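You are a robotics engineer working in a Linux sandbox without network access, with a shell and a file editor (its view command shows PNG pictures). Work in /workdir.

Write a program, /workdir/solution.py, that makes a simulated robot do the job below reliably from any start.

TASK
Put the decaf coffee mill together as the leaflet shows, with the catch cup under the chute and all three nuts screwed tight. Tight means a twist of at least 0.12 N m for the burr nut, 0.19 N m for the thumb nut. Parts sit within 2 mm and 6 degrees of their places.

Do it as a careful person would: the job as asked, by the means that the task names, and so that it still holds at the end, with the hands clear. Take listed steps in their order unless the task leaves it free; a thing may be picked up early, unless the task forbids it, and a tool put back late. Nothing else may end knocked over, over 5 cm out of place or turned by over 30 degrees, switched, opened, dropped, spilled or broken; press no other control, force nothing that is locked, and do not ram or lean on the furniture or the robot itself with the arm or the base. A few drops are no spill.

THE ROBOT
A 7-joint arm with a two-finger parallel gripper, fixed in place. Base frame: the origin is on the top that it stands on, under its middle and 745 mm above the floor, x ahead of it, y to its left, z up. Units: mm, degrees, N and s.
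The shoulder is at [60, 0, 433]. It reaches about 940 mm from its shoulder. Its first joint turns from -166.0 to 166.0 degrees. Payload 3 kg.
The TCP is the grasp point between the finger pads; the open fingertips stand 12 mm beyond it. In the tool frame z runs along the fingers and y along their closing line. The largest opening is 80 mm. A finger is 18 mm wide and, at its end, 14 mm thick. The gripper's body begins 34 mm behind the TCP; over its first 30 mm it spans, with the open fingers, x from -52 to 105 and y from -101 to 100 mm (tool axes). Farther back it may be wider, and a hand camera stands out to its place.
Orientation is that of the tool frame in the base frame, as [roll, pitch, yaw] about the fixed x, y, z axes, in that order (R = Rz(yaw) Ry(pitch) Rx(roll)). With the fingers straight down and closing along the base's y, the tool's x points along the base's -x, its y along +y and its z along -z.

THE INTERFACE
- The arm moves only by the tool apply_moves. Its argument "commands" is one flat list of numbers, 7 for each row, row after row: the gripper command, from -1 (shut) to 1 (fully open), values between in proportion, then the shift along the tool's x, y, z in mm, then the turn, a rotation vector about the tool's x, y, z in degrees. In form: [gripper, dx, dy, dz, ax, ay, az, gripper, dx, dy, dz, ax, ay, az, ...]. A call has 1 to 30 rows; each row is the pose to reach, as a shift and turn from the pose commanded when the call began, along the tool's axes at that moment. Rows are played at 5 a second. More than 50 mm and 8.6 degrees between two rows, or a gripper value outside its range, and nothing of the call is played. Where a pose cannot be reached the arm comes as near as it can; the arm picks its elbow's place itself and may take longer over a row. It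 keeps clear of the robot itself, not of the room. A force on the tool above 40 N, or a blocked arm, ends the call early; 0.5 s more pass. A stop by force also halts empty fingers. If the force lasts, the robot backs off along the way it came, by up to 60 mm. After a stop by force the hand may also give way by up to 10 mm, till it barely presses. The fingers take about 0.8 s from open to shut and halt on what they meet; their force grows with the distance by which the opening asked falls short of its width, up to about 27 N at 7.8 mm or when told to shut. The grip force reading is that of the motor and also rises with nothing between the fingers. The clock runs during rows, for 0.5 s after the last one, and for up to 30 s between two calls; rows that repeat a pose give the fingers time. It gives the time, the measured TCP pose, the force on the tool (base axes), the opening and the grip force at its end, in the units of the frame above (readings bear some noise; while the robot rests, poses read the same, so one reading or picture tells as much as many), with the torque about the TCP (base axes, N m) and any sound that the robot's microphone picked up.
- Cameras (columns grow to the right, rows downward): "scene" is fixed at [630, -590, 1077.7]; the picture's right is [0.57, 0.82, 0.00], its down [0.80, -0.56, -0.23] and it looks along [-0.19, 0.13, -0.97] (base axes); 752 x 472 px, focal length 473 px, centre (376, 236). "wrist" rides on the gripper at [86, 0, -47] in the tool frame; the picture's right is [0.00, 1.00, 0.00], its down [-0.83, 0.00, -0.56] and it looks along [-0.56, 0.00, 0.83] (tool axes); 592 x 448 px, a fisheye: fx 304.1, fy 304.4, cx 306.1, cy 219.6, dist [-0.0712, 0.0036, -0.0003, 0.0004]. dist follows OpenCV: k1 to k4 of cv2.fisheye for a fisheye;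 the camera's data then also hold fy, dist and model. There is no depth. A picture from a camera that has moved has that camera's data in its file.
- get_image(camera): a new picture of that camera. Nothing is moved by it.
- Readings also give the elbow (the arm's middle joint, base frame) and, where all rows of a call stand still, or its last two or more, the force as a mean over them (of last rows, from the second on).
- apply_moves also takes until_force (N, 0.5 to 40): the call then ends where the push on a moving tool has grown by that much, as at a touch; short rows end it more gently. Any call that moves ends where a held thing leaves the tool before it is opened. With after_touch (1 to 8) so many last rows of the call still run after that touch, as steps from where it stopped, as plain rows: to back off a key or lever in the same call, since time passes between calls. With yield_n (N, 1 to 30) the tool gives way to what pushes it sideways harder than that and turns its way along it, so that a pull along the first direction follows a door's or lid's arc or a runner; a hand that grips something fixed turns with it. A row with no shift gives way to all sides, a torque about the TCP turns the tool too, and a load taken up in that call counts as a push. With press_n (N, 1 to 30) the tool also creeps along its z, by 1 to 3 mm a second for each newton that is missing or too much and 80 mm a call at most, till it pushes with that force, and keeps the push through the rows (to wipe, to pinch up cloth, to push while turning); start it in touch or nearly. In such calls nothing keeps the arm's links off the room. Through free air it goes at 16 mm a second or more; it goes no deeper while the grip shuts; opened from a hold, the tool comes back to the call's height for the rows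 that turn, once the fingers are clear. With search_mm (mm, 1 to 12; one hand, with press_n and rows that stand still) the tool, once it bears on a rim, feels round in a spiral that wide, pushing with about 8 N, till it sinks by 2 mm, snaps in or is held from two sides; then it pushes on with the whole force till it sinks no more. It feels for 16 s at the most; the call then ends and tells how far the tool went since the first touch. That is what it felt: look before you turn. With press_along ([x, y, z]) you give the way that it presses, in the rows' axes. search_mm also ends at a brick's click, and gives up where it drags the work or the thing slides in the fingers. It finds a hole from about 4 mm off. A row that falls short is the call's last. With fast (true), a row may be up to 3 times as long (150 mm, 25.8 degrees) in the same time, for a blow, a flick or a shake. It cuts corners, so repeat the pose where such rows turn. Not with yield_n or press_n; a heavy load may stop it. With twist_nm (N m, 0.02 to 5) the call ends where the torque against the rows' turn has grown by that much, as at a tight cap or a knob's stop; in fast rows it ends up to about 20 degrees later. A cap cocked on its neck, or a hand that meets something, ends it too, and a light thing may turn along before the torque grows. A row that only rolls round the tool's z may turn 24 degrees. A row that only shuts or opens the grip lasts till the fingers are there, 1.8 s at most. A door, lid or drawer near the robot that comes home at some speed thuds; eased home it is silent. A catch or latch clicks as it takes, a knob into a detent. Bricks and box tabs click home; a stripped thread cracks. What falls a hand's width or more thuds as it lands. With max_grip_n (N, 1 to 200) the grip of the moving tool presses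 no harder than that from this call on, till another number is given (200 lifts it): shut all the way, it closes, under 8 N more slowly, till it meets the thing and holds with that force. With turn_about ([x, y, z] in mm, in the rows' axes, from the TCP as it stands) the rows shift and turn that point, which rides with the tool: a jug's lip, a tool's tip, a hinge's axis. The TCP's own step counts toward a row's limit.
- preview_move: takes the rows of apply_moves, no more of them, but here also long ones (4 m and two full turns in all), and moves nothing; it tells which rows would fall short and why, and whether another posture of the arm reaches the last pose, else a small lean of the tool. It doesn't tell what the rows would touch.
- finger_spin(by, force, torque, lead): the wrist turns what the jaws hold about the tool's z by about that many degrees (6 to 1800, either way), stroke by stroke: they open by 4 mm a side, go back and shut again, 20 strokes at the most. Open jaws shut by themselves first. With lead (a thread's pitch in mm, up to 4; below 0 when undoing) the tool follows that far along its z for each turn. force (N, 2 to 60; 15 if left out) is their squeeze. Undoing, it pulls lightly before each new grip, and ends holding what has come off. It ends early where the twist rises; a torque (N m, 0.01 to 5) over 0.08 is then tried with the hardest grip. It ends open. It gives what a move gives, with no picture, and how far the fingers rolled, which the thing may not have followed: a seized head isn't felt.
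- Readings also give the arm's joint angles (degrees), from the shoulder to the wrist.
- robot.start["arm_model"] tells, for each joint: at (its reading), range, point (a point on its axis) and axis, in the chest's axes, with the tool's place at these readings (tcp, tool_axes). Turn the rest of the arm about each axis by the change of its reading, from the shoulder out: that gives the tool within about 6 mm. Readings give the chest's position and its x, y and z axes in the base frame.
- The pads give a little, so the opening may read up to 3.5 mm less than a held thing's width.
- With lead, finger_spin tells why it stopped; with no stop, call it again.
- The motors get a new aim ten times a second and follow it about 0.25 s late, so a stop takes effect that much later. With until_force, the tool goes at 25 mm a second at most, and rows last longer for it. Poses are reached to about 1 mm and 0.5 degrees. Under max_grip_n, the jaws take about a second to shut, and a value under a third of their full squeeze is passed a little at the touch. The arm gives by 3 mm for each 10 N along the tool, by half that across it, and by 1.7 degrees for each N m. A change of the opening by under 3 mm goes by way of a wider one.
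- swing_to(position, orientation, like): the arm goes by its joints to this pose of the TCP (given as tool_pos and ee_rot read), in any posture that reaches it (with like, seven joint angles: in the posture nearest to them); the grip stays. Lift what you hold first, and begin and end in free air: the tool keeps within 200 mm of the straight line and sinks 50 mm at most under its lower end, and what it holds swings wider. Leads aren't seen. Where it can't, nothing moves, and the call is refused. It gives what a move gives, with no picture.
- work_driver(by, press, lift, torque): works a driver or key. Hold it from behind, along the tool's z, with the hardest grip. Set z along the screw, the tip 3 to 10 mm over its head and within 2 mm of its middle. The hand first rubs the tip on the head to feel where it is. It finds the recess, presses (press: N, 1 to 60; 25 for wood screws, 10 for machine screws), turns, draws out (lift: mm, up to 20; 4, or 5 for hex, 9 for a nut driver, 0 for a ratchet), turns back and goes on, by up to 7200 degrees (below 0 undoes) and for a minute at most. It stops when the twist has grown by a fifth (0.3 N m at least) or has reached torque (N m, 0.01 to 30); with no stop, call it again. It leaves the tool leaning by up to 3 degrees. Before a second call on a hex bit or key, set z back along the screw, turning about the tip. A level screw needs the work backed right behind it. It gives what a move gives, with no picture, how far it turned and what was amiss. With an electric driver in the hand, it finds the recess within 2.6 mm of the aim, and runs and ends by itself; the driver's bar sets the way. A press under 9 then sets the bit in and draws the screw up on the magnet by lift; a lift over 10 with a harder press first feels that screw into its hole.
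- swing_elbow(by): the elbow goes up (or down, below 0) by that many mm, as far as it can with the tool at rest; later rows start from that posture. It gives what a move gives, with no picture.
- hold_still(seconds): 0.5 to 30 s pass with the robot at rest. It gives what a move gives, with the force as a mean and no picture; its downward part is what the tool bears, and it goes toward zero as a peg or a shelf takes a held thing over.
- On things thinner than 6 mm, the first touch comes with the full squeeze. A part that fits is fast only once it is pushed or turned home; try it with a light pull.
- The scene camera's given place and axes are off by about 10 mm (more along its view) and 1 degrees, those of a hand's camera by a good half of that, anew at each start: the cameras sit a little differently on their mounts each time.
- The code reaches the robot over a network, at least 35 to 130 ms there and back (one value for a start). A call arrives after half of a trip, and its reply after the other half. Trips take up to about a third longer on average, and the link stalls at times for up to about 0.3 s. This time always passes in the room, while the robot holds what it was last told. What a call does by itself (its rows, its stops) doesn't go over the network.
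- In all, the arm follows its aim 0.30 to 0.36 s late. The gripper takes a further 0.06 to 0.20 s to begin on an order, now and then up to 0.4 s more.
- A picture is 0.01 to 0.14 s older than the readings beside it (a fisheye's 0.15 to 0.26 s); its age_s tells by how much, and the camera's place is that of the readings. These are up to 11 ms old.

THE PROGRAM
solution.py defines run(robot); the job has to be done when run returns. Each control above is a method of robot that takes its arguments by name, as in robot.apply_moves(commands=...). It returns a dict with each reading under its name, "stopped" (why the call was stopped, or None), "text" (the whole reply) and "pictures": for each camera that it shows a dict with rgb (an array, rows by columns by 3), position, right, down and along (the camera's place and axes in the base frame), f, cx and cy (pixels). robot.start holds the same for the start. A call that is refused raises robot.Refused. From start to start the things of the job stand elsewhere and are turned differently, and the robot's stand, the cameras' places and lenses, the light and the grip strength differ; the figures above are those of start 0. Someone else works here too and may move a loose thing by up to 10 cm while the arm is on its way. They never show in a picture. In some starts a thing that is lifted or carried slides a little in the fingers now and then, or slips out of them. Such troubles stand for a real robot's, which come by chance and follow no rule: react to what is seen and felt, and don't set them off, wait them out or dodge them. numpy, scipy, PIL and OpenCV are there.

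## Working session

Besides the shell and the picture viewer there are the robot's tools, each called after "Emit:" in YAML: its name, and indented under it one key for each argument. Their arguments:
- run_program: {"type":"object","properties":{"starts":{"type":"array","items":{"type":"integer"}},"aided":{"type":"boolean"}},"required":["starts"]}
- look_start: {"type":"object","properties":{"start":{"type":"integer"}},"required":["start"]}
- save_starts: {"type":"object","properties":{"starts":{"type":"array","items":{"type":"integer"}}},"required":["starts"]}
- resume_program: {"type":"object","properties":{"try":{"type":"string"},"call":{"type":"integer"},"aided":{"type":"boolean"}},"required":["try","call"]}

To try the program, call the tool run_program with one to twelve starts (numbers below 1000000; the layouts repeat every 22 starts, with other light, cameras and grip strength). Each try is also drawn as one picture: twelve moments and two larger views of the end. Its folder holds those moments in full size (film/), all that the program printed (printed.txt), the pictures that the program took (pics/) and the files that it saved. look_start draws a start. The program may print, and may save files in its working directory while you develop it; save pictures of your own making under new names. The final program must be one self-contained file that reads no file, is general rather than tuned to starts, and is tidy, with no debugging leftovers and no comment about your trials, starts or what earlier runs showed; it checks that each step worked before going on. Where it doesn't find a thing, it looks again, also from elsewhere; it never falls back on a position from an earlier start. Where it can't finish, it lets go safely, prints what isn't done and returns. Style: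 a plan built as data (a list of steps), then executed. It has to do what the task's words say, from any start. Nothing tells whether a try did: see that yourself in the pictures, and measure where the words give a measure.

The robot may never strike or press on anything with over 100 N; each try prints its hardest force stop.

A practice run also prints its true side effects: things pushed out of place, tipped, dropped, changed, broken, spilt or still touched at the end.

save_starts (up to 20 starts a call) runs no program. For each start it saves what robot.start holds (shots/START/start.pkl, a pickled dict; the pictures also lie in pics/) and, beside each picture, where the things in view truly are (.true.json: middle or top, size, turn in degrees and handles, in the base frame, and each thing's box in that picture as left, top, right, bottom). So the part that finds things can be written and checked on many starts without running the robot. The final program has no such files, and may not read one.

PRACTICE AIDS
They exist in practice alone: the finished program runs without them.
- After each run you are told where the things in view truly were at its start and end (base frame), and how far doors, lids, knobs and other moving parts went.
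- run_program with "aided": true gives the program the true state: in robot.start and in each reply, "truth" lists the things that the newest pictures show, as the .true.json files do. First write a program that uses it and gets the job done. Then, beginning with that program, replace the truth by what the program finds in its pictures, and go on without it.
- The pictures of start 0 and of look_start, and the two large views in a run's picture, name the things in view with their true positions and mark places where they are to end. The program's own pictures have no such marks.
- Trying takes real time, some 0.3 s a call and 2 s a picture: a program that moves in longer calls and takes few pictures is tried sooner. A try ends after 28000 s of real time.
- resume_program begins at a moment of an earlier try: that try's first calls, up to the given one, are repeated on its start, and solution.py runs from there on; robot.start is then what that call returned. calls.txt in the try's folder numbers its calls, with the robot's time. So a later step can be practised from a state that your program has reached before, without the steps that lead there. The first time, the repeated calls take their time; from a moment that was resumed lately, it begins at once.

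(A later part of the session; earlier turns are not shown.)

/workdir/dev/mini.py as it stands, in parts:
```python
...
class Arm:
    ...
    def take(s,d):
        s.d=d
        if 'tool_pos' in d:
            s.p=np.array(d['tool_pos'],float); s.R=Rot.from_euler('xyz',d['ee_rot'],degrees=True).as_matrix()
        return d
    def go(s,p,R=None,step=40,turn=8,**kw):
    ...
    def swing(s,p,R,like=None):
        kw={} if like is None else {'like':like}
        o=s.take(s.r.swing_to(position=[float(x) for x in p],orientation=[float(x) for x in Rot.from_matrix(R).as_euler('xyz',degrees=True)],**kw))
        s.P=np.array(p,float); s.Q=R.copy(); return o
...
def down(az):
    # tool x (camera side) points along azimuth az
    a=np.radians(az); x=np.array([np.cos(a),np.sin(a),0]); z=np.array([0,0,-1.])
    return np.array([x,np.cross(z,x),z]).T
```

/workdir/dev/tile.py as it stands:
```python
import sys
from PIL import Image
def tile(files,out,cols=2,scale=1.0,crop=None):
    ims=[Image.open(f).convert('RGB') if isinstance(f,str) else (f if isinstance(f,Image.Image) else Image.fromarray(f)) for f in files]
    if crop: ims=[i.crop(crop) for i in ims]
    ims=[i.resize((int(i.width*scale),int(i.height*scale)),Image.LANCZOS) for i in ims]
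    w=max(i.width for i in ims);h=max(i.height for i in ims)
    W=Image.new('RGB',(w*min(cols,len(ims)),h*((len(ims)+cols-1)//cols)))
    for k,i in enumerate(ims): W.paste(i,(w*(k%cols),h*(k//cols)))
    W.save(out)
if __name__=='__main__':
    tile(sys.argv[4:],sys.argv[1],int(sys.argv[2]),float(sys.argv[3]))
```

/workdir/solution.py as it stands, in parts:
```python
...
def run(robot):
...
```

View /workdir/v/a.png

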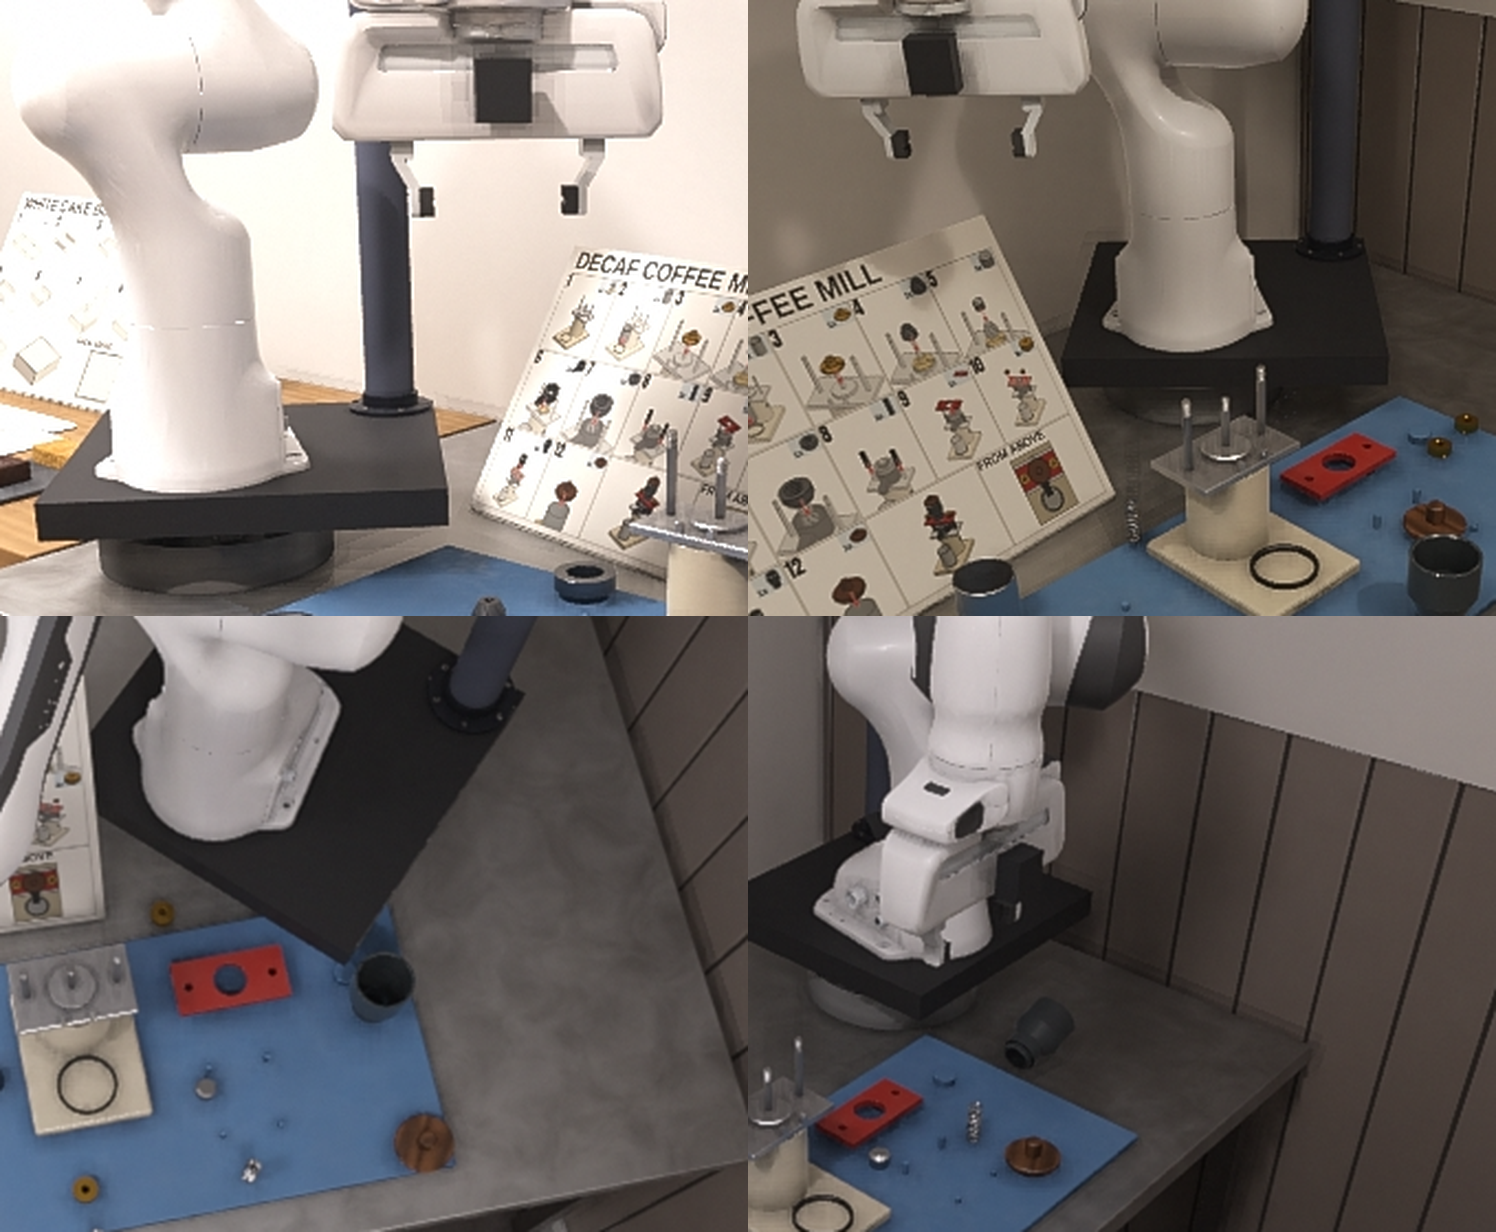

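```bash
cd /workdir; mkdir -p src; cat > src/a_geometry.py <<'EOF'
"""Puts the decaf coffee mill together.

Every thing has a small geometric model. Its outline is fitted to the hand camera's pictures to
tell where it lies, on the table or in the fingers; the same models keep the arm clear of things.
Lengths are in mm; a pose is a 4 x 4 matrix.
"""
import itertools
from dataclasses import dataclass, field

import cv2
import numpy as np
from scipy import ndimage
from scipy.optimize import linear_sum_assignment
from scipy.spatial.transform import Rotation

X, Y, Z = np.eye(3)


# ---------------------------------------------------------------------------------------------
# Geometry
# ---------------------------------------------------------------------------------------------

def norm(v):
    return np.sqrt(np.sum(np.square(v), axis=-1))


def unit(v):
    return np.asarray(v, float) / np.maximum(norm(v), 1e-12)[..., None]


def angle_between(a, b):
    return np.degrees(np.arccos(np.clip(np.sum(unit(a) * unit(b), axis=-1), -1, 1)))


def heading(degrees):
    a = np.radians(degrees)
    return np.stack([np.cos(a), np.sin(a), 0 * a], axis=-1)


def bearing(v):
    return np.degrees(np.arctan2(v[1], v[0]))


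def pose(place=(0, 0, 0), axes=None):
    result = np.eye(4)
    result[:3, 3] = place
    if axes is not None:
        result[:3, :3] = axes
    return result


def turn(axis, degrees=1.0):
    return pose(axes=Rotation.from_rotvec(np.multiply(axis, degrees), degrees=True).as_matrix())


def inverse(frame):
    return pose(-frame[:3, :3].T @ frame[:3, 3], frame[:3, :3].T)


def carry(frame, points):
    return np.asarray(points) @ frame[:3, :3].T + frame[:3, 3]


def into(frame, points):
    return (np.asarray(points) - frame[:3, 3]) @ frame[:3, :3]


def nudge(six):
    """The pose given by a shift and a rotation vector in degrees."""
    return pose(six[:3]) @ turn(six[3:])


def offset(start, end):
    """The shift and rotation vector that lead from one pose to another, in the first one's axes."""
    step = inverse(start) @ end
    return np.r_[step[:3, 3], Rotation.from_matrix(step[:3, :3]).as_rotvec(degrees=True)]


def aligning(a, b):
    """The shortest turn that takes direction a to direction b."""
    axis = np.cross(a, b)
    if norm(axis) < 1e-9:
        axis = np.cross(a, X if abs(a[0]) < 0.9 else Y)
    return turn(unit(axis), angle_between(a, b))


def spaced(length, step):
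    count = max(int(round(length / step)), 1)
    return (np.arange(count) + 0.5) / count


class Round:
    """A solid of revolution about z. Its profile of (radius, height) runs anticlockwise."""

    def __init__(self, profile, at=(0, 0, 0), frame=None):
        self.frame = pose(at) if frame is None else frame
        self.start = np.array(profile, float)
        self.run = np.roll(self.start, -1, axis=0) - self.start
        self.radius = self.start[:, 0].max()
        self.low, self.high = self.start[:, 1].min(), self.start[:, 1].max()
        self.middle = carry(self.frame, [0, 0, (self.low + self.high) / 2])
        self.reach = np.hypot(self.radius, (self.high - self.low) / 2)

    def edges(self, eye, step):
        """Points and directions along the rims and along the flanks' silhouettes."""
        eye = into(self.frame, eye)
        points, along = [], []
        for (r, z), (dr, dz) in zip(self.start, self.run):
            if r > 0:
                out = heading(360 * spaced(max(2 * np.pi * r, 8 * step), step))
                points.append(r * out + z * Z)
                along.append(np.cross(Z, out))
            if dz > 0 and r + dr / 2 > 0:
                cosine = (r + dr / dz * (eye[2] - z)) / max(norm(eye[:2]), 1e-6)
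                if abs(cosine) < 0.98:
                    for side in (-1, 1):
                        out = heading(bearing(eye) + side * np.degrees(np.arccos(cosine)))
                        line = dr * out + dz * Z
                        share = spaced(norm(line), step)[:, None]
                        points.append(r * out + z * Z + share * line)
                        along.append(np.tile(unit(line), (len(share), 1)))
        return carry(self.frame, np.vstack(points)), np.vstack(along) @ self.frame[:3, :3].T

    def hit(self, eye, rays):
        """How many of its own lengths each ray from the eye runs before it meets the solid."""
        eye, rays = into(self.frame, eye), rays @ self.frame[:3, :3]
        (r, z), (dr, dz) = self.start.T[..., None], self.run.T[..., None]
        flat = dz == 0
        slope = dr / np.where(flat, 1, dz)
        r0, r1 = r + slope * (eye[2] - z), slope * rays[:, 2]
        aa, ab, bb = np.sum(rays[:, :2] ** 2, axis=1), rays[:, :2] @ eye[:2], eye[:2] @ eye[:2]
        a, b, c = aa - r1 * r1, ab - r0 * r1, bb - r0 * r0
        with np.errstate(all="ignore"):
            root = np.sqrt(b * b - a * c)
            t = np.where(flat, (z - eye[2]) / rays[:, 2], np.stack([-b - root, -b + root]) / a)
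            share = np.where(flat, (np.sqrt(aa * t * t + 2 * ab * t + bb) - r) / dr,
                             (eye[2] + t * rays[:, 2] - z) / dz)
            return np.where((share >= 0) & (share <= 1) & (t > 0), t, np.inf).min(axis=(0, 1))

    def distance(self, points):
        """Distance from the surface, below zero inside."""
        local = into(self.frame, points)
        r = norm(local[:, :2]) - self.start[:, :1]
        z = local[:, 2] - self.start[:, 1:]
        dr, dz = self.run.T[..., None]
        share = np.clip((r * dr + z * dz) / (dr * dr + dz * dz), 0, 1)
        skin = self.start[:, 0] + self.run[:, 0] / 2 > 0
        gap = np.hypot(r - share * dr, z - share * dz)[skin].min(axis=0)
        crossings = ((z >= 0) != (z >= dz)) & ((r * dz - z * dr) * dz < 0)
        return np.where(crossings.sum(axis=0) % 2, -gap, gap)


def cylinder(radius, low, high, at=(0, 0, 0), frame=None):
    return Round([(0, low), (radius, low), (radius, high), (0, high)], at, frame)


def tube(inner, outer, low, high, at=(0, 0, 0)):
    return Round([(inner, low), (outer, low), (outer, high), (inner, high)], at)


class Box:
    """A block between two corners, with round holes (x, y, radius) drawn on its top."""

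    def __init__(self, low, high, frame=np.eye(4), holes=()):
        self.frame = frame @ pose(np.add(low, high) / 2)
        self.half = np.abs(np.subtract(high, low)) / 2
        self.middle, self.reach, self.holes = self.frame[:3, 3], norm(self.half), holes

    def edges(self, eye, step):
        points, along = [], []
        for k, a, b in itertools.product(range(3), (-1, 1), (-1, 1)):
            share = 2 * spaced(2 * self.half[k], step)[:, None] - 1
            points.append((np.roll([0, a, b], k) + share * np.roll(X, k)) * self.half)
            along.append(np.tile(np.roll(X, k), (len(share), 1)))
        for x, y, r in self.holes:
            out = heading(360 * spaced(max(2 * np.pi * r, 8 * step), step))
            points.append(r * out + (x, y, self.half[2]))
            along.append(np.cross(Z, out))
        return carry(self.frame, np.vstack(points)), np.vstack(along) @ self.frame[:3, :3].T

    def hit(self, eye, rays):
        eye, rays = into(self.frame, eye), rays @ self.frame[:3, :3] + 1e-12
        a, b = (-self.half - eye) / rays, (self.half - eye) / rays
        enter, leave = np.minimum(a, b).max(axis=1), np.maximum(a, b).min(axis=1)
        return np.where((enter < leave) & (enter > 0), enter, np.inf)

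    def distance(self, points):
        gap = np.abs(into(self.frame, points)) - self.half
        return norm(np.maximum(gap, 0)) + np.minimum(gap.max(axis=1), 0)


def hidden(solids, eye, points):
    """Which points the solids hide from the eye."""
    rays = points - eye
    first = np.min([solid.hit(eye, rays) for solid in solids], axis=0)
    return (1 - first) * norm(rays) > 0.4


def outline(solids, eye, step):
    """The edges of the solids that the eye sees: points and directions."""
    points, along = map(np.vstack, zip(*[solid.edges(eye, step) for solid in solids]))
    seen = ~hidden(solids, eye, points)
    return points[seen], along[seen]
EOF
cat > dev/meas.py <<'EOF'
import sys,pickle; sys.path[:0]=['/workdir/dev','/workdir/src']
from a_geometry import *
from tile import tile
from scipy.optimize import least_squares
class V:
    def __init__(s,p):
        s.rgb=p['rgb']; s.img=p['rgb'].astype(np.float32)
        R=Rotation.from_matrix(np.array([p['right'],p['down'],p['along']]).T).as_matrix()
        s.given=pose(p['position'],R); s.frame=s.given
        s.f=np.array([p['f'],p.get('fy',p['f'])]); s.c=np.array([p['cx'],p['cy']]); s.k=p.get('dist')
    def project(s,P,frame=None):
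        L=into(s.frame if frame is None else frame,P)
        if s.k is None: return L[...,:2]/L[...,2:]*s.f+s.c
        r=np.maximum(norm(L[...,:2]),1e-9); t=np.arctan2(r,L[...,2]); t2=t*t
        return L[...,:2]*(t*(1+t2*(s.k[0]+t2*(s.k[1]+t2*(s.k[2]+t2*s.k[3]))))/r)[...,None]*s.f+s.c
    def rays(s,uv):
        x=(np.asarray(uv,float)-s.c)/s.f
        if s.k is None: L=np.concatenate([x,np.ones(x.shape[:-1]+(1,))],-1)
        else:
            d=np.maximum(norm(x),1e-9); t=d.copy()
            for _ in range(12):
                t2=t*t; t=d/(1+t2*(s.k[0]+t2*(s.k[1]+t2*(s.k[2]+t2*s.k[3]))))
            L=np.concatenate([x*(np.sin(t)/d)[...,None],np.cos(t)[...,None]],-1)
        return unit(L)@s.frame[:3,:3].T
    def rect(s,origin,ex,ey,w,h,res,grid=10):
        u=np.arange(-w/2,w/2,res); v=np.arange(h/2,-h/2,-res)
        P=np.asarray(origin)+u[None,:,None]*np.asarray(ex)+v[:,None,None]*np.asarray(ey)
        uv=s.project(P).astype(np.float32)
        im=cv2.remap(s.rgb,uv[...,0],uv[...,1],cv2.INTER_CUBIC)
        if grid:
            for a in np.arange(-(w//2//grid)*grid,w/2,grid):
                for b in np.arange(-(h//2//grid)*grid,h/2,grid):
                    cv2.circle(im,(int(round((a+w/2)/res)),int(round((h/2-b)/res))),1 if (a%(5*grid) or b%(5*grid)) else 2,(0,255,0) if a and b else (255,0,255),-1)
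        return im
def search(v,uv,n,L):
    t=np.arange(-L-1,L+1.01,0.5); tang=n[:,::-1]*[1,-1]
    prof=0
    for k in (-1,0,1):
        g=(uv[:,None]+t[None,:,None]*n[:,None]+k*tang[:,None]).astype(np.float32)
        prof=prof+cv2.remap(v.img,g[...,0],g[...,1],cv2.INTER_CUBIC)/3
    d=norm(prof[:,2:]-prof[:,:-2]); t=t[1:-1]
    pk=(d[:,1:-1]>=d[:,2:])&(d[:,1:-1]>d[:,:-2])
    sc=np.where(pk,np.sqrt(d[:,1:-1])*np.exp(-0.5*(t[1:-1]/(0.6*L))**2),0)
    i=sc.argmax(1)+1; r=np.arange(len(i)); a,b,c=d[r,i-1],d[r,i],d[r,i+1]
    return t[i]+0.25*(a-c)/np.minimum(a-2*b+c,-1e-6), np.where(sc.max(1)>0,b,0)
def draw(v,P,scale=3,pad=15,gain=1.0):
    uv=v.project(P); lo=np.maximum(uv.min(0)-pad,0).astype(int); hi=np.minimum(uv.max(0)+pad,v.rgb.shape[1::-1]).astype(int)
    im=cv2.resize(v.rgb[lo[1]:hi[1],lo[0]:hi[0]],None,fx=scale,fy=scale,interpolation=cv2.INTER_CUBIC)
    im=(255*(im/255.)**(1/gain)).astype(np.uint8)
    for q in (uv-lo+0.5)*scale-0.5: cv2.circle(im,(int(round(q[0])),int(round(q[1]))),1,(0,255,0),-1)
    return im
def triang(obs):
    A=np.zeros((3,3)); b=np.zeros(3)
    for v,uv in obs:
        d=v.rays(uv); M=np.eye(3)-np.outer(d,d); A+=M; b+=M@v.frame[:3,3]
    return np.linalg.solve(A,b)
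import a_geometry as G
def fit_params(items,par,free,Ls=(6,4,3,2,2),step=2.0,minc=4,verbose=True,ok=None):
    """items: list of (view, fn(par)->(solids, pose), cam(par)->4x4 correction)"""
    par=dict(par)
    orig=G.spaced
    for L in Ls:
        rows=[];res=[];ws=[]
        for v,fn,cam in items:
            counts=[]
            def rec(length,st):
                o=orig(length,st); counts.append(o); return o
            def pts(p):
                sol,T=fn(p); fr=v.given@cam(p); eye=into(T,fr[:3,3])
                P,A=map(np.vstack,zip(*[s.edges(eye,step) for s in sol]))
                return sol,T,fr,eye,P,A
            G.spaced=rec; sol,T,fr,eye,P,A=pts(par); v.frame=fr
            uv=v.project(carry(T,P)); tg=unit(v.project(carry(T,P+0.1*A))-uv); n=tg[:,::-1]*[1,-1]
            m=~hidden(sol,eye,P)&(uv>8).all(1)&(uv<np.array(v.rgb.shape[1::-1])-8).all(1)
            if ok: m&=ok(v,uv,carry(T,P))
            elif v.k is not None: m&=(uv[:,1]<305)&(norm(uv-v.c)<290)
            if m.sum()==0: G.spaced=orig; continue
            d,c=search(v,uv[m],n[m],L)
            J=np.zeros((m.sum(),len(free)))
            for j,k in enumerate(free):
                p=dict(par); p[k]+=0.01
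                it=iter(counts); G.spaced=lambda a,b: next(it)
                try:
                    _,T2,fr2,_,P2,_=pts(p)
                    if len(P2)==len(P): J[:,j]=np.sum((v.project(carry(T2,P2[m]),fr2)-uv[m])*n[m],1)/0.01
                except StopIteration: pass
            G.spaced=orig
            rows.append(J);res.append(d);ws.append(np.clip((c-minc)/8,0,1))
        J=np.vstack(rows);d=np.concatenate(res);w0=np.concatenate(ws); x=np.zeros(len(free))
        for _ in range(8):
            r=d-J@x; w=w0/(1+(r/(0.2*L))**2)**2
            H=J.T@(J*w[:,None])+np.eye(len(free))*0.3
            x=np.linalg.solve(H,J.T@(w*d))
        for j,k in enumerate(free): par[k]+=x[j]
        if verbose: print(L,len(d),'med',np.median(np.abs(r[w0>0.5])).round(3),'step',np.abs(x).max().round(2))
    for v,fn,cam in items: v.frame=v.given@cam(par)
    sd=dict(zip(free,np.sqrt(np.diag(np.linalg.inv(H)))*0.5))
    if verbose: print(' '.join(f'{k}={par[k]:.2f}({sd[k]:.2f})' for k in free))
    return par
def camf(pre): return lambda p: nudge(np.array([p[pre+str(i)] for i in range(6)]))
EOF
cat > dev/m1.py <<'EOF'
from meas import *
S=pickle.load(open('runs/005_start11/shots.pkl','rb'))
vs=[V(s[1]) for s in S]
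def px(k,x,y): # from tile b.png
    return vs[22+k],np.array([(x-390*(k%4))/1.3+156,(y-390*(k//4))/1.3+70])
M=pose([460,-70,0])@turn(Z,135)
for name,o in dict(shaft=[(0,194,240),(1,597,221),(5,593,609),(9,632,974),(6,964,618)],
  postR=[(0,298,259),(1,602,146),(5,676,539),(9,562,897)],postL=[(0,92,260),(1,597,313),(5,517,692),(9,702,1050)],
  deckBR=[(0,303,119),(1,524,62),(5,615,470)],deckFL=[(1,648,241),(5,565,694),(9,642,1053),(6,891,458)],
  ring=[(4,265,428),(8,112,845),(3,1459,35)],baseFR=[(1,737,33),(4,352,455),(5,727,603),(9,469,972)],
  baseBR=[(0,272,48),(1,522,27)],key=[(0,218,232),(1,659,144),(5,650,614),(9,562,977)],boss=[(0,194,183),(1,595,165),(5,590,589),(9,623,951)]).items():
    print(name,into(M,triang([px(*a) for a in o])).round(1))
EOF
python3 dev/m1.py
```

```text
shaft [ -0.3  29.8 177.4]
postR [ 19.4  30.9 188.4]
postL [-11.9  41.3 233.3]
deckBR [ 54.8  65.4 124.4]
deckFL [-23.9  10.1 186.3]
ring [  2.6 -39.6  29.6]
baseFR [ 16.9 -42.4 133.7]
baseBR [56.7 81.4 26. ]
key [  5.1  -8.5 116.6]
boss [ -0.4  29.9 130.7]
```

```bash
cd /workdir; cat > dev/m2.py <<'EOF'
from meas import *
S=pickle.load(open('runs/005_start11/shots.pkl','rb'))
vs=[V(s[1]) for s in S]
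par={f'c{i}':0. for i in range(6)}
par.update(x=460,y=-70,yaw=135,rz=29.6,ry=-39.6,ro=31,ri=27.5,bx=60,by=81,bz=26,bdy=-39,px=165,py=40,ph=45,pr=5,pR=20,bw=350,bd=150)
def M(p): return pose([p['x'],p['y'],0])@turn(Z,p['yaw'])
def f0(p):
    return [Box((-p['bw'],p['bdy']-p['bd'],0),(p['bw'],p['bdy']+p['bd'],12)),Box((p['px']-58,p['py']-28,24),(p['px']+58,p['py']+28,32),holes=[(0,0,p['pR']),(p['ph'],0,p['pr']),(-p['ph'],0,p['pr'])])],M(p)
cam=camf('c')
par=fit_params([(v,f0,cam) for v in vs],par,[f'c{i}' for i in range(6)],Ls=(14,10,6,4),step=5)
par=fit_params([(v,f0,cam) for v in vs],par,[f'c{i}' for i in range(6)]+'x y yaw px py ph pr pR bw bd'.split(),Ls=(6,4,3,2),step=4)
pickle.dump(par,open('v/par0.pkl','wb'))
T=M(par)
ims=[]
for k,z in ((27,122),(31,122),(27,130),(26,26),(23,26),(22,26)):
    ims.append(vs[k].rect(T[:3,3]+z*Z,T[:3,0],T[:3,1],160,180,0.33))
tile(ims,'v/a.png',3)
EOF
python3 dev/m2.py
```

```text
14 6805 med 0.684 step 3.29
10 6747 med 0.631 step 0.09
6 6745 med 0.567 step 0.05
4 6744 med 0.511 step 0.05
c0=-0.72(0.03) c1=-3.40(0.04) c2=0.88(0.02) c3=-0.28(0.01) c4=0.44(0.01) c5=0.43(0.00)
6 8369 med 0.327 step 2.19
4 8271 med 0.313 step 0.13
3 8271 med 0.3 step 0.05
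2 8271 med 0.286 step 0.05
c0=-0.21(0.04) c1=-4.45(0.04) c2=1.92(0.03) c3=-0.37(0.01) c4=0.43(0.01) c5=0.39(0.01) x=459.40(0.03) y=-69.06(0.03) yaw=134.99(0.01) px=164.26(0.03) py=40.87(0.03) ph=44.09(0.06) pr=4.62(0.04) pR=17.79(0.03) bw=348.85(0.03) bd=149.08(0.02)
```

View /workdir/v/a.png

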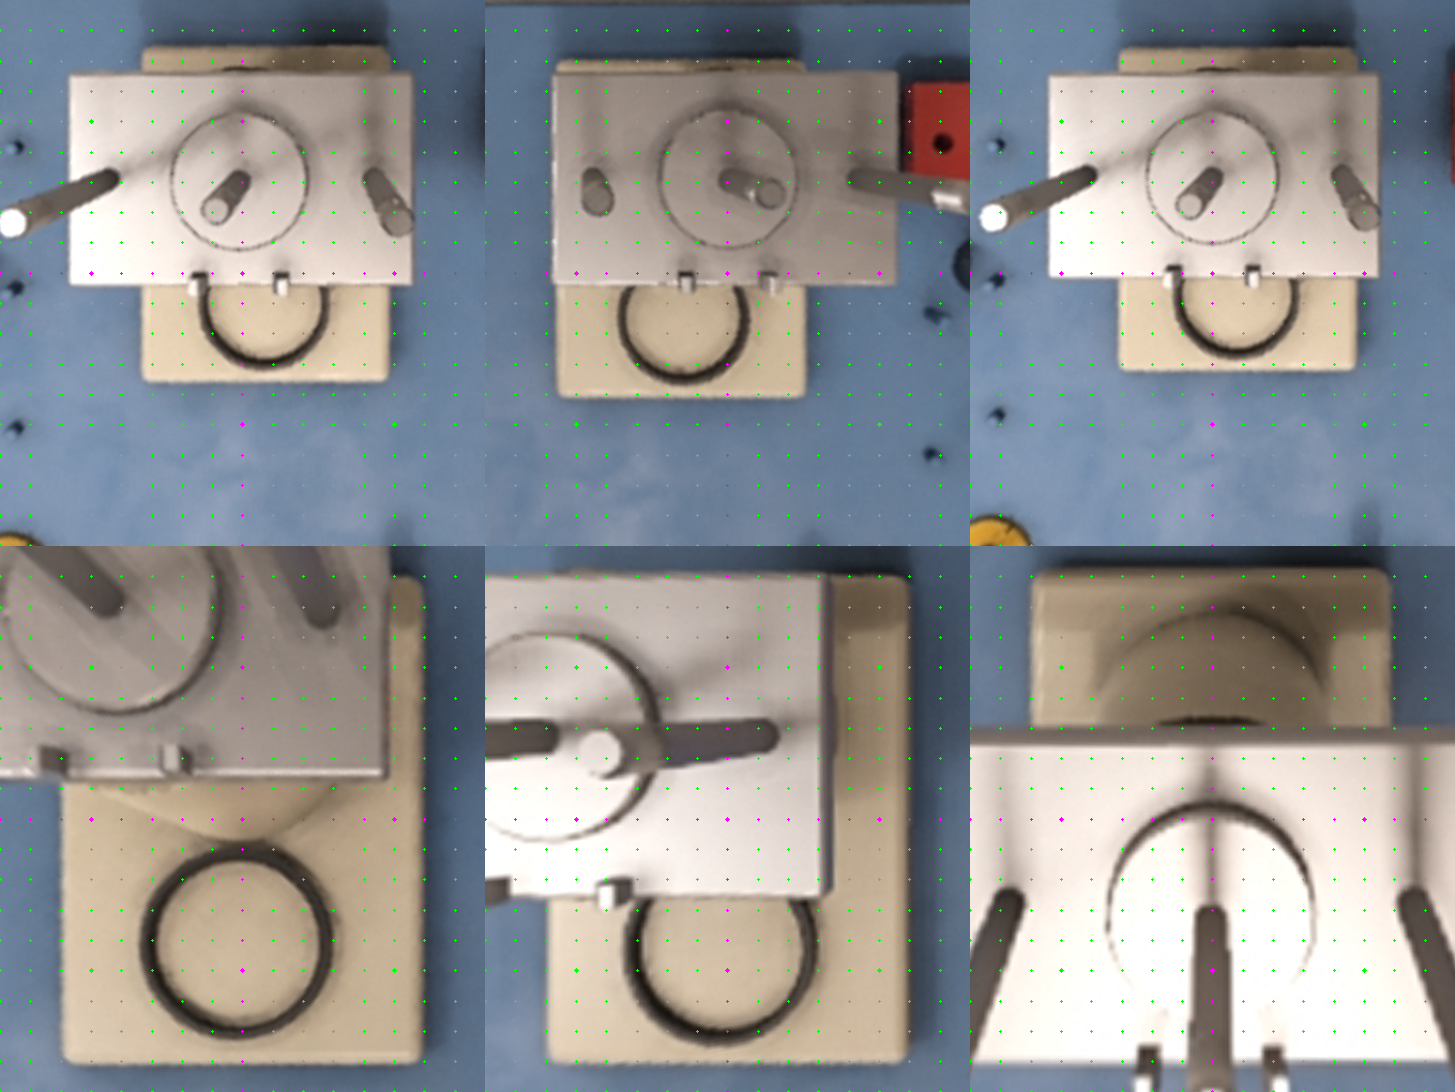

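```bash
cd /workdir; cat > dev/m3.py <<'EOF'
from meas import *
S=pickle.load(open('runs/005_start11/shots.pkl','rb'))
vs=[V(s[1]) for s in S]
par=pickle.load(open('v/par0.pkl','rb'))
par['x']-=31*.7071; par['y']-=31*.7071
par.update(z=0,rz=30,ry=-70,ro=31,ri=27.5,bx=60,by0=-112,by1=50,bz=26,dz=126,dz0=120,dx=58,dy0=-36,dy1=36,Br=23,Bz=130,sz=177,pz=187,sr=4,qr=4,ch=1.5,ct=3,qx=44,cr=37,kx0=11.5,kx1=15.5,ky0=-36,ky1=-31,kz=136,bw=350,bd=150)
def M(p): return pose([p['x'],p['y'],p['z']])@turn(Z,p['yaw'])
def post(r,z,x,p): return Round([(0,p['dz']),(r,p['dz']),(r,z-p['ch']),(p['ct'],z),(0,z)],(x,0,0))
def f0(p):
    return [Box((-p['bx'],p['by0'],12),(p['bx'],p['by1'],p['bz'])),tube(p['ri'],p['ro'],p['bz'],p['rz'],(0,p['ry'],0)),cylinder(p['cr'],p['bz'],p['dz0']),
      Box((-p['dx'],p['dy0'],p['dz0']),(p['dx'],p['dy1'],p['dz'])),cylinder(p['Br'],p['dz'],p['Bz']),post(p['sr'],p['sz'],0,p),post(p['qr'],p['pz'],p['qx'],p),post(p['qr'],p['pz'],-p['qx'],p),
      Box((p['kx0'],p['ky0'],p['dz']),(p['kx1'],p['ky1'],p['kz'])),Box((-p['kx1'],p['ky0'],p['dz']),(-p['kx0'],p['ky1'],p['kz']))],M(p)
cam=camf('c')
it=[(v,f0,cam) for v in vs[22:]]
par=fit_params(it,par,'x y yaw dz Bz sz pz'.split(),Ls=(5,4,3),step=1.5)
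fr=[f'c{i}' for i in range(6)]+'x y yaw rz ry ro ri bx by0 by1 bz dz dz0 dx dy0 dy1 Br Bz sz pz sr qr ct ch qx cr kx0 kx1 ky0 ky1 kz'.split()
par=fit_params(it,par,fr,Ls=(3,2,2,1.5,1.5),step=1.5)
pickle.dump(par,open('v/par1.pkl','wb'))
ims=[]
for k in (22,26,29,24,31,30):
    s,T=f0(par); P,_=outline(s,into(T,vs[k].frame[:3,3]),4); P=P[P[:,2]>100]
    im=draw(vs[k],carry(T,P),2); ims.append(im[:520,:520])
tile(ims,'v/a.png',3)
for v in vs[22:]:
    q=fit_params([(v,f0,cam)],par,'x y z'.split(),Ls=(2,2),verbose=False); print([round(q[k]-par[k],2) for k in 'xyz'])
EOF
python3 dev/m3.py
```

```text
5 14668 med 0.945 step 1.72
4 14669 med 0.873 step 0.95
3 14754 med 0.809 step 0.43
x=438.03(0.01) y=-91.07(0.01) yaw=135.20(0.01) dz=124.11(0.05) Bz=127.18(0.05) sz=176.33(0.08) pz=187.35(0.04)
3 14767 med 0.581 step 1.55
2 14698 med 0.479 step 0.76
2 14862 med 0.469 step 0.5
1.5 14892 med 0.445 step 0.22
1.5 14899 med 0.44 step 0.43
c0=-0.85(0.05) c1=-5.09(0.08) c2=3.76(0.10) c3=-0.59(0.02) c4=0.56(0.01) c5=0.43(0.01) x=438.10(0.01) y=-91.40(0.01) yaw=135.08(0.02) rz=31.87(0.08) ry=-70.78(0.05) ro=30.72(0.03) ri=26.63(0.03) bx=58.59(0.04) by0=-110.08(0.07) by1=48.71(0.05) bz=28.17(0.08) dz=122.07(0.07) dz0=118.87(0.07) dx=56.34(0.04) dy0=-34.94(0.04) dy1=34.89(0.04) Br=22.46(0.03) Bz=127.12(0.07) sz=175.60(0.12) pz=186.73(0.08) sr=3.95(0.02) qr=3.86(0.01) ct=2.85(0.04) ch=1.08(0.09) qx=43.68(0.03) cr=37.33(0.03) kx0=11.21(0.08) kx1=15.47(0.07) ky0=-35.33(0.06) ky1=-30.38(0.05) kz=136.49(0.13)
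[np.float64(0.17), np.float64(0.16), np.float64(-0.37)]
[np.float64(0.09), np.float64(0.03), np.float64(-0.64)]
[np.float64(0.12), np.float64(-0.25), np.float64(-0.65)]
[np.float64(0.23), np.float64(0.07), np.float64(-0.63)]
[np.float64(0.06), np.float64(-0.03), np.float64(-0.6)]
[np.float64(0.05), np.float64(-0.18), np.float64(-0.4)]
[np.float64(-0.44), np.float64(-0.16), np.float64(-0.87)]
[np.float64(0.0), np.float64(-0.07), np.float64(0.04)]
[np.float64(0.35), np.float64(-0.05), np.float64(0.45)]
[np.float64(0.05), np.float64(0.03), np.float64(0.37)]
```

View /workdir/v/a.png

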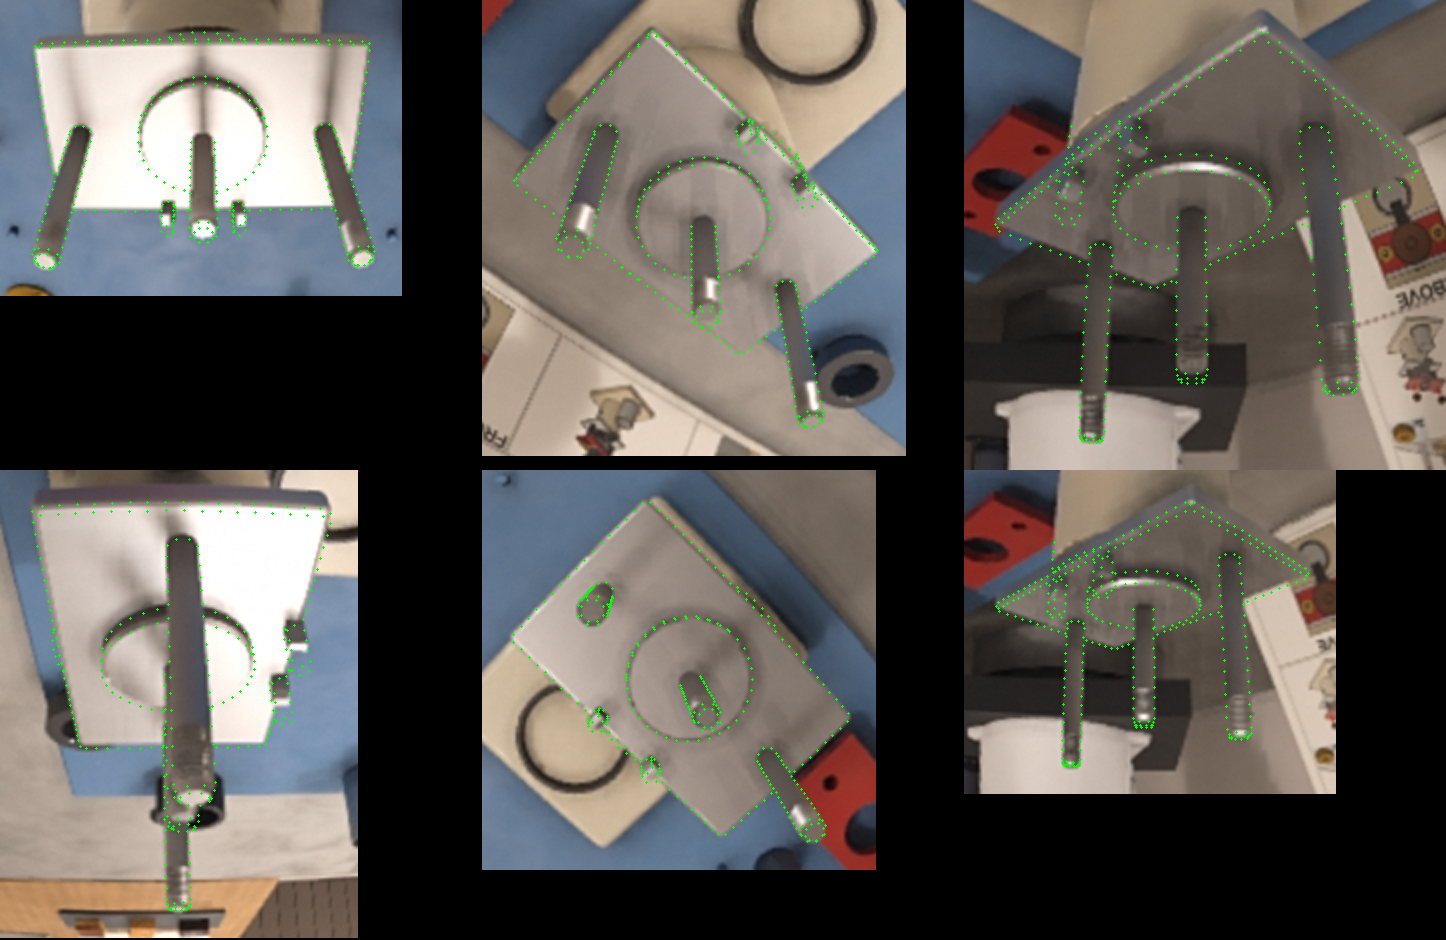

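```bash
cd /workdir; cat > dev/m4.py <<'EOF'
from meas import *
import json,glob
from PIL import Image
vs=[]
for k in (3,6,8,10,12,15,17,19,22):
    p=json.load(open(f'runs/004_start7/pics/{k:03d}_wrist.json')); p['rgb']=np.array(Image.open(f'runs/004_start7/pics/{k:03d}_wrist.png').convert('RGB')); vs.append(V(p))
# plane guess from corners
o=[triang([(vs[0],np.array(a)/1.3),(vs[2],(np.array(b)-[0,582])/1.3)]) for a,b in (((175,141),(82,728)),((630,142),(722,728)),((352,269),(327,927)),((458,267),(503,925)))]
print(np.round(o,1))
ex=unit(o[1]-o[0]); up=o[0]-o[2]; up=unit(up-ex*(up@ex)); c=(o[0]+o[1])/2-up*150
print(ex,up,c)
res=0.6
R=[cv2.cvtColor(v.rect(c,ex,up,420,300,res,0),cv2.COLOR_RGB2GRAY) for v in vs]
p0=cv2.goodFeaturesToTrack(R[2],400,0.03,10)[:,0].astype(int)
obs=[]
for j,(x,y) in enumerate(p0):
    if not(30<x<670 and 30<y<470): continue
    t=R[2][y-12:y+13,x-12:x+13]
    for i,im in enumerate(R):
        m=cv2.matchTemplate(im[y-24:y+25,x-24:x+25],t,cv2.TM_CCOEFF_NORMED); _,mx,_,(a,b)=cv2.minMaxLoc(m)
        if mx<0.93 or not(0<a<24 and 0<b<24): continue
        da=0.5*(m[b,a-1]-m[b,a+1])/(m[b,a-1]-2*mx+m[b,a+1]); db=0.5*(m[b-1,a]-m[b+1,a])/(m[b-1,a]-2*mx+m[b+1,a])
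        P=c+ex*((x+a-12+da)*res-210)+up*(150-(y+b-12+db)*res)
        obs.append((j,i,*vs[i].project(P)))
obs=np.array(obs); J=obs[:,0].astype(int); keep=np.bincount(J)[J]>=4; obs=obs[keep]; J=np.unique(obs[:,0],return_inverse=True)[1]; I=obs[:,1].astype(int); print(len(obs))
n0=np.cross(ex,up); f0=vs[0].f.copy(); c0=vs[0].c.copy(); k0=np.array(vs[0].k)
def r(x):
    x=np.r_[x,np.zeros(14-len(x))]
    n=unit(n0+ex*x[6]/100+up*x[7]/100); P=np.zeros((len(obs),3)); out=np.zeros((len(obs),2))
    for i,v in enumerate(vs):
        v.frame=v.given@nudge(x[:6]); v.f=f0+x[9]; v.c=c0+x[10:12]; v.k=k0+[x[12]/100,0,0,0]
        d=v.rays(obs[I==i,2:]); e=v.frame[:3,3]; P[I==i]=e+d*(((c-e)@n+x[8])/(d@n))[:,None]
    Q=np.array([np.bincount(J,P[:,k])/np.bincount(J) for k in range(3)]).T
    for i,v in enumerate(vs): out[I==i]=v.project(Q[J[I==i]])-obs[I==i,2:]
    return out.ravel()
for n in (9,10,13):
    s=least_squares(r,np.zeros(n),loss='soft_l1',f_scale=0.2); print(s.x.round(2),np.median(np.abs(s.fun)).round(3), np.sqrt(np.diag(np.linalg.inv(s.jac.T@s.jac))).round(1)*0.2)
    print([s.fun.reshape(-1,2)[I==i].mean(0).round(2).tolist() for i in range(len(vs))])
EOF
python3 dev/m4.py; sed -i 's/dz=126,dz0=120/dz=123,dz0=116/; s/Bz=130/Bz=127/; s/kz=136/kz=131/;s/dx=58,dy0=-36,dy1=36/dx=57,dy0=-35,dy1=35/' dev/m3.py; python3 dev/m3.py | sed 's/np.float64//g'
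```

```text
[[882.4 -11.3 273.1]
 [462.2 -55.7 274.3]
 [711.6  21.9 163.3]
 [628.2  20.8 169.3]]
[-0.99446067 -0.10507268  0.00277485] [ 0.04657731 -0.41685768  0.90777763] [665.31694406  29.07198314 137.55639543]
1371
[-1.2311e+02  2.2300e+00  3.0000e+00 -1.0000e-02  7.0000e-02  4.0000e-01
 -8.8000e-01  8.9800e+00  1.0190e+01] 0.379 [2.18 0.48 0.3  0.   0.02 0.   0.04 0.06 0.28]
[[0.07, -0.07], [-0.54, -0.26], [1.23, 0.51], [-0.23, -0.14], [-0.24, 0.12], [-1.14, -0.5], [0.57, 0.1], [-0.11, 0.08], [0.26, -0.15]]
[-1.2267e+02  2.2000e+00  3.1400e+00 -1.0000e-02  7.0000e-02  4.0000e-01
 -8.6000e-01  8.9600e+00  1.0140e+01 -1.4000e-01] 0.382 [2.22 0.48 0.3  0.   0.02 0.   0.04 0.06 0.28 0.08]
[[0.07, -0.07], [-0.53, -0.26], [1.22, 0.51], [-0.23, -0.14], [-0.24, 0.12], [-1.14, -0.5], [0.58, 0.1], [-0.1, 0.09], [0.26, -0.15]]
[-1.1889e+02  3.6500e+00  4.0100e+00  0.0000e+00  3.7000e-01  4.2000e-01
 -6.2000e-01  8.9200e+00  9.3700e+00 -6.3000e-01  1.6800e+00 -1.9000e-01
  9.0000e-02] 0.394 [2.3  0.58 0.38 0.02 0.04 0.   0.06 0.06 0.34 0.18 0.2  0.1  0.04]
[[0.04, -0.08], [-0.48, -0.22], [1.11, 0.52], [-0.25, -0.15], [-0.26, 0.12], [-1.18, -0.53], [0.6, 0.1], [-0.06, 0.13], [0.34, -0.19]]
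5 14763 med 0.841 step 2.3
4 14974 med 0.768 step 0.39
3 15009 med 0.715 step 0.21
x=438.07(0.01) y=-91.31(0.01) yaw=135.27(0.01) dz=120.40(0.02) Bz=125.04(0.04) sz=176.18(0.08) pz=187.40(0.04)
3 15014 med 0.486 step 1.71
2 14921 med 0.424 step 0.57
2 14975 med 0.414 step 0.62
1.5 15007 med 0.385 step 0.4
1.5 14972 med 0.38 step 0.46
c0=-0.67(0.04) c1=-4.23(0.07) c2=2.84(0.10) c3=-0.27(0.01) c4=0.47(0.01) c5=0.41(0.01) x=438.13(0.01) y=-91.49(0.01) yaw=135.04(0.02) rz=27.99(0.10) ry=-70.92(0.05) ro=30.88(0.04) ri=27.58(0.04) bx=59.06(0.04) by0=-111.29(0.07) by1=49.51(0.05) bz=24.97(0.09) dz=120.27(0.04) dz0=118.16(0.06) dx=56.64(0.04) dy0=-34.86(0.03) dy1=34.21(0.03) Br=22.65(0.02) Bz=124.85(0.06) sz=175.80(0.12) pz=187.01(0.07) sr=3.91(0.02) qr=3.88(0.01) ct=2.90(0.04) ch=1.55(0.10) qx=43.92(0.03) cr=37.71(0.04) kx0=10.90(0.06) kx1=15.90(0.06) ky0=-35.64(0.05) ky1=-30.80(0.05) kz=129.81(0.12)
[(0.28), (0.22), (-0.16)]
[(-0.0), (0.11), (0.01)]
[(0.34), (-0.39), (-0.61)]
[(0.6), (-0.35), (-0.46)]
[(-0.04), (0.25), (0.21)]
[(-0.05), (-0.16), (-0.25)]
[(-0.14), (-0.18), (0.28)]
[(0.21), (-0.1), (0.06)]
[(0.89), (0.01), (0.58)]
[(0.01), (0.1), (-0.01)]
```

```bash
cd /workdir; sed -i 's/dz=123,dz0=116/dz=120,dz0=114/; s/Bz=127/Bz=125/; s/kz=131/kz=130/;s/dx=57,dy0=-35,dy1=35/dx=58,dy0=-36,dy1=36/; s/rz=30,ry=-70/rz=28,ry=-71/; s/bz=26/bz=24/' dev/m3.py; python3 dev/m3.py | sed 's/np.float64//g' | tail -12
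```

```text
1.5 14736 med 0.345 step 0.02
c0=-0.73(0.04) c1=-4.25(0.07) c2=3.49(0.09) c3=-0.23(0.01) c4=0.49(0.01) c5=0.34(0.01) x=438.05(0.01) y=-91.45(0.01) yaw=135.10(0.02) rz=27.09(0.07) ry=-71.66(0.04) ro=30.56(0.03) ri=26.95(0.03) bx=59.73(0.04) by0=-111.35(0.06) by1=49.80(0.05) bz=24.00(0.07) dz=119.14(0.05) dz0=112.60(0.06) dx=57.12(0.04) dy0=-35.40(0.03) dy1=35.60(0.03) Br=22.62(0.02) Bz=124.69(0.05) sz=175.65(0.13) pz=186.75(0.07) sr=3.95(0.02) qr=3.88(0.01) ct=2.92(0.04) ch=1.69(0.09) qx=43.90(0.03) cr=37.80(0.03) kx0=10.97(0.06) kx1=15.92(0.06) ky0=-35.69(0.05) ky1=-30.71(0.05) kz=128.64(0.09)
[(0.49), (0.34), (-0.63)]
[(0.15), (-0.03), (-0.14)]
[(-0.03), (-0.02), (-0.12)]
[(0.06), (0.16), (0.1)]
[(-0.04), (0.02), (-0.15)]
[(-0.09), (-0.17), (-0.5)]
[(-0.23), (0.08), (0.09)]
[(0.15), (-0.07), (0.1)]
[(0.49), (-0.05), (0.47)]
[(0.07), (-0.02), (0.05)]
```

```bash
cd /workdir; cat dev/mini.py > solution.py; cat >> solution.py <<'EOF'
def run(robot):
    A=Arm(robot)
    shots=[]
    def shot(tag,cam='scene'):
        A.take(robot.hold_still(seconds=0.5))
        o=robot.get_image(camera=cam); shots.append((tag,o['pictures'][cam],A.p.copy(),A.R.copy(),A.d['joint angles'],A.d['gripper_width']))
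    A.go([760,173,400])
    shot('a')
    A.go(A.P,down(270)); shot('b')
    A.go(A.P,down(180)); A.go(A.P,down(90)); shot('c')
    A.go(A.P,down(0)); shot('d')
    A.go(A.P,down(90));A.go(A.P,down(180))
    R=Rot.from_euler('y',-90,degrees=True).as_matrix()@down(180)
    A.go([900,173,451],R); shot('e'); shot('e','wrist')
    for g in (0.5,0,-0.5,-1):
        A.grip=g; o=A.go(A.P); print(g,o['gripper_width'],o['gripper_force'],o['time_s']); shot('w','wrist'); print(A.d['gripper_width'])
    shot('f')
    print(robot.preview_move(commands=[1,0,0,-100,0,0,0,1,0,0,-700,0,0,0]))
    print(robot.preview_move(commands=[1,0,0,-100,0,0,0]))
    o=A.swing([500,0,350],down(180),like=[0,0,0,130,0,50,0]); print(o['text'])
    o=A.swing([500,0,350],down(180),like=[30,0,-30,130,0,50,0]); print(o['text'])
    o=A.swing([400,-300,350],down(100),like=[-40,0,0,130,0,50,40]); print(o['text'])
    o=A.swing([400,-300,350],down(100),like=[-80,20,40,130,0,50,40]); print(o['text'])
    o=A.swing([600,-100,250],down(100),like=[-40,30,40,100,0,50,40]); print(o['text'])
    pickle.dump(shots,open('shots.pkl','wb'))
EOF
```

```text
(no output)
```

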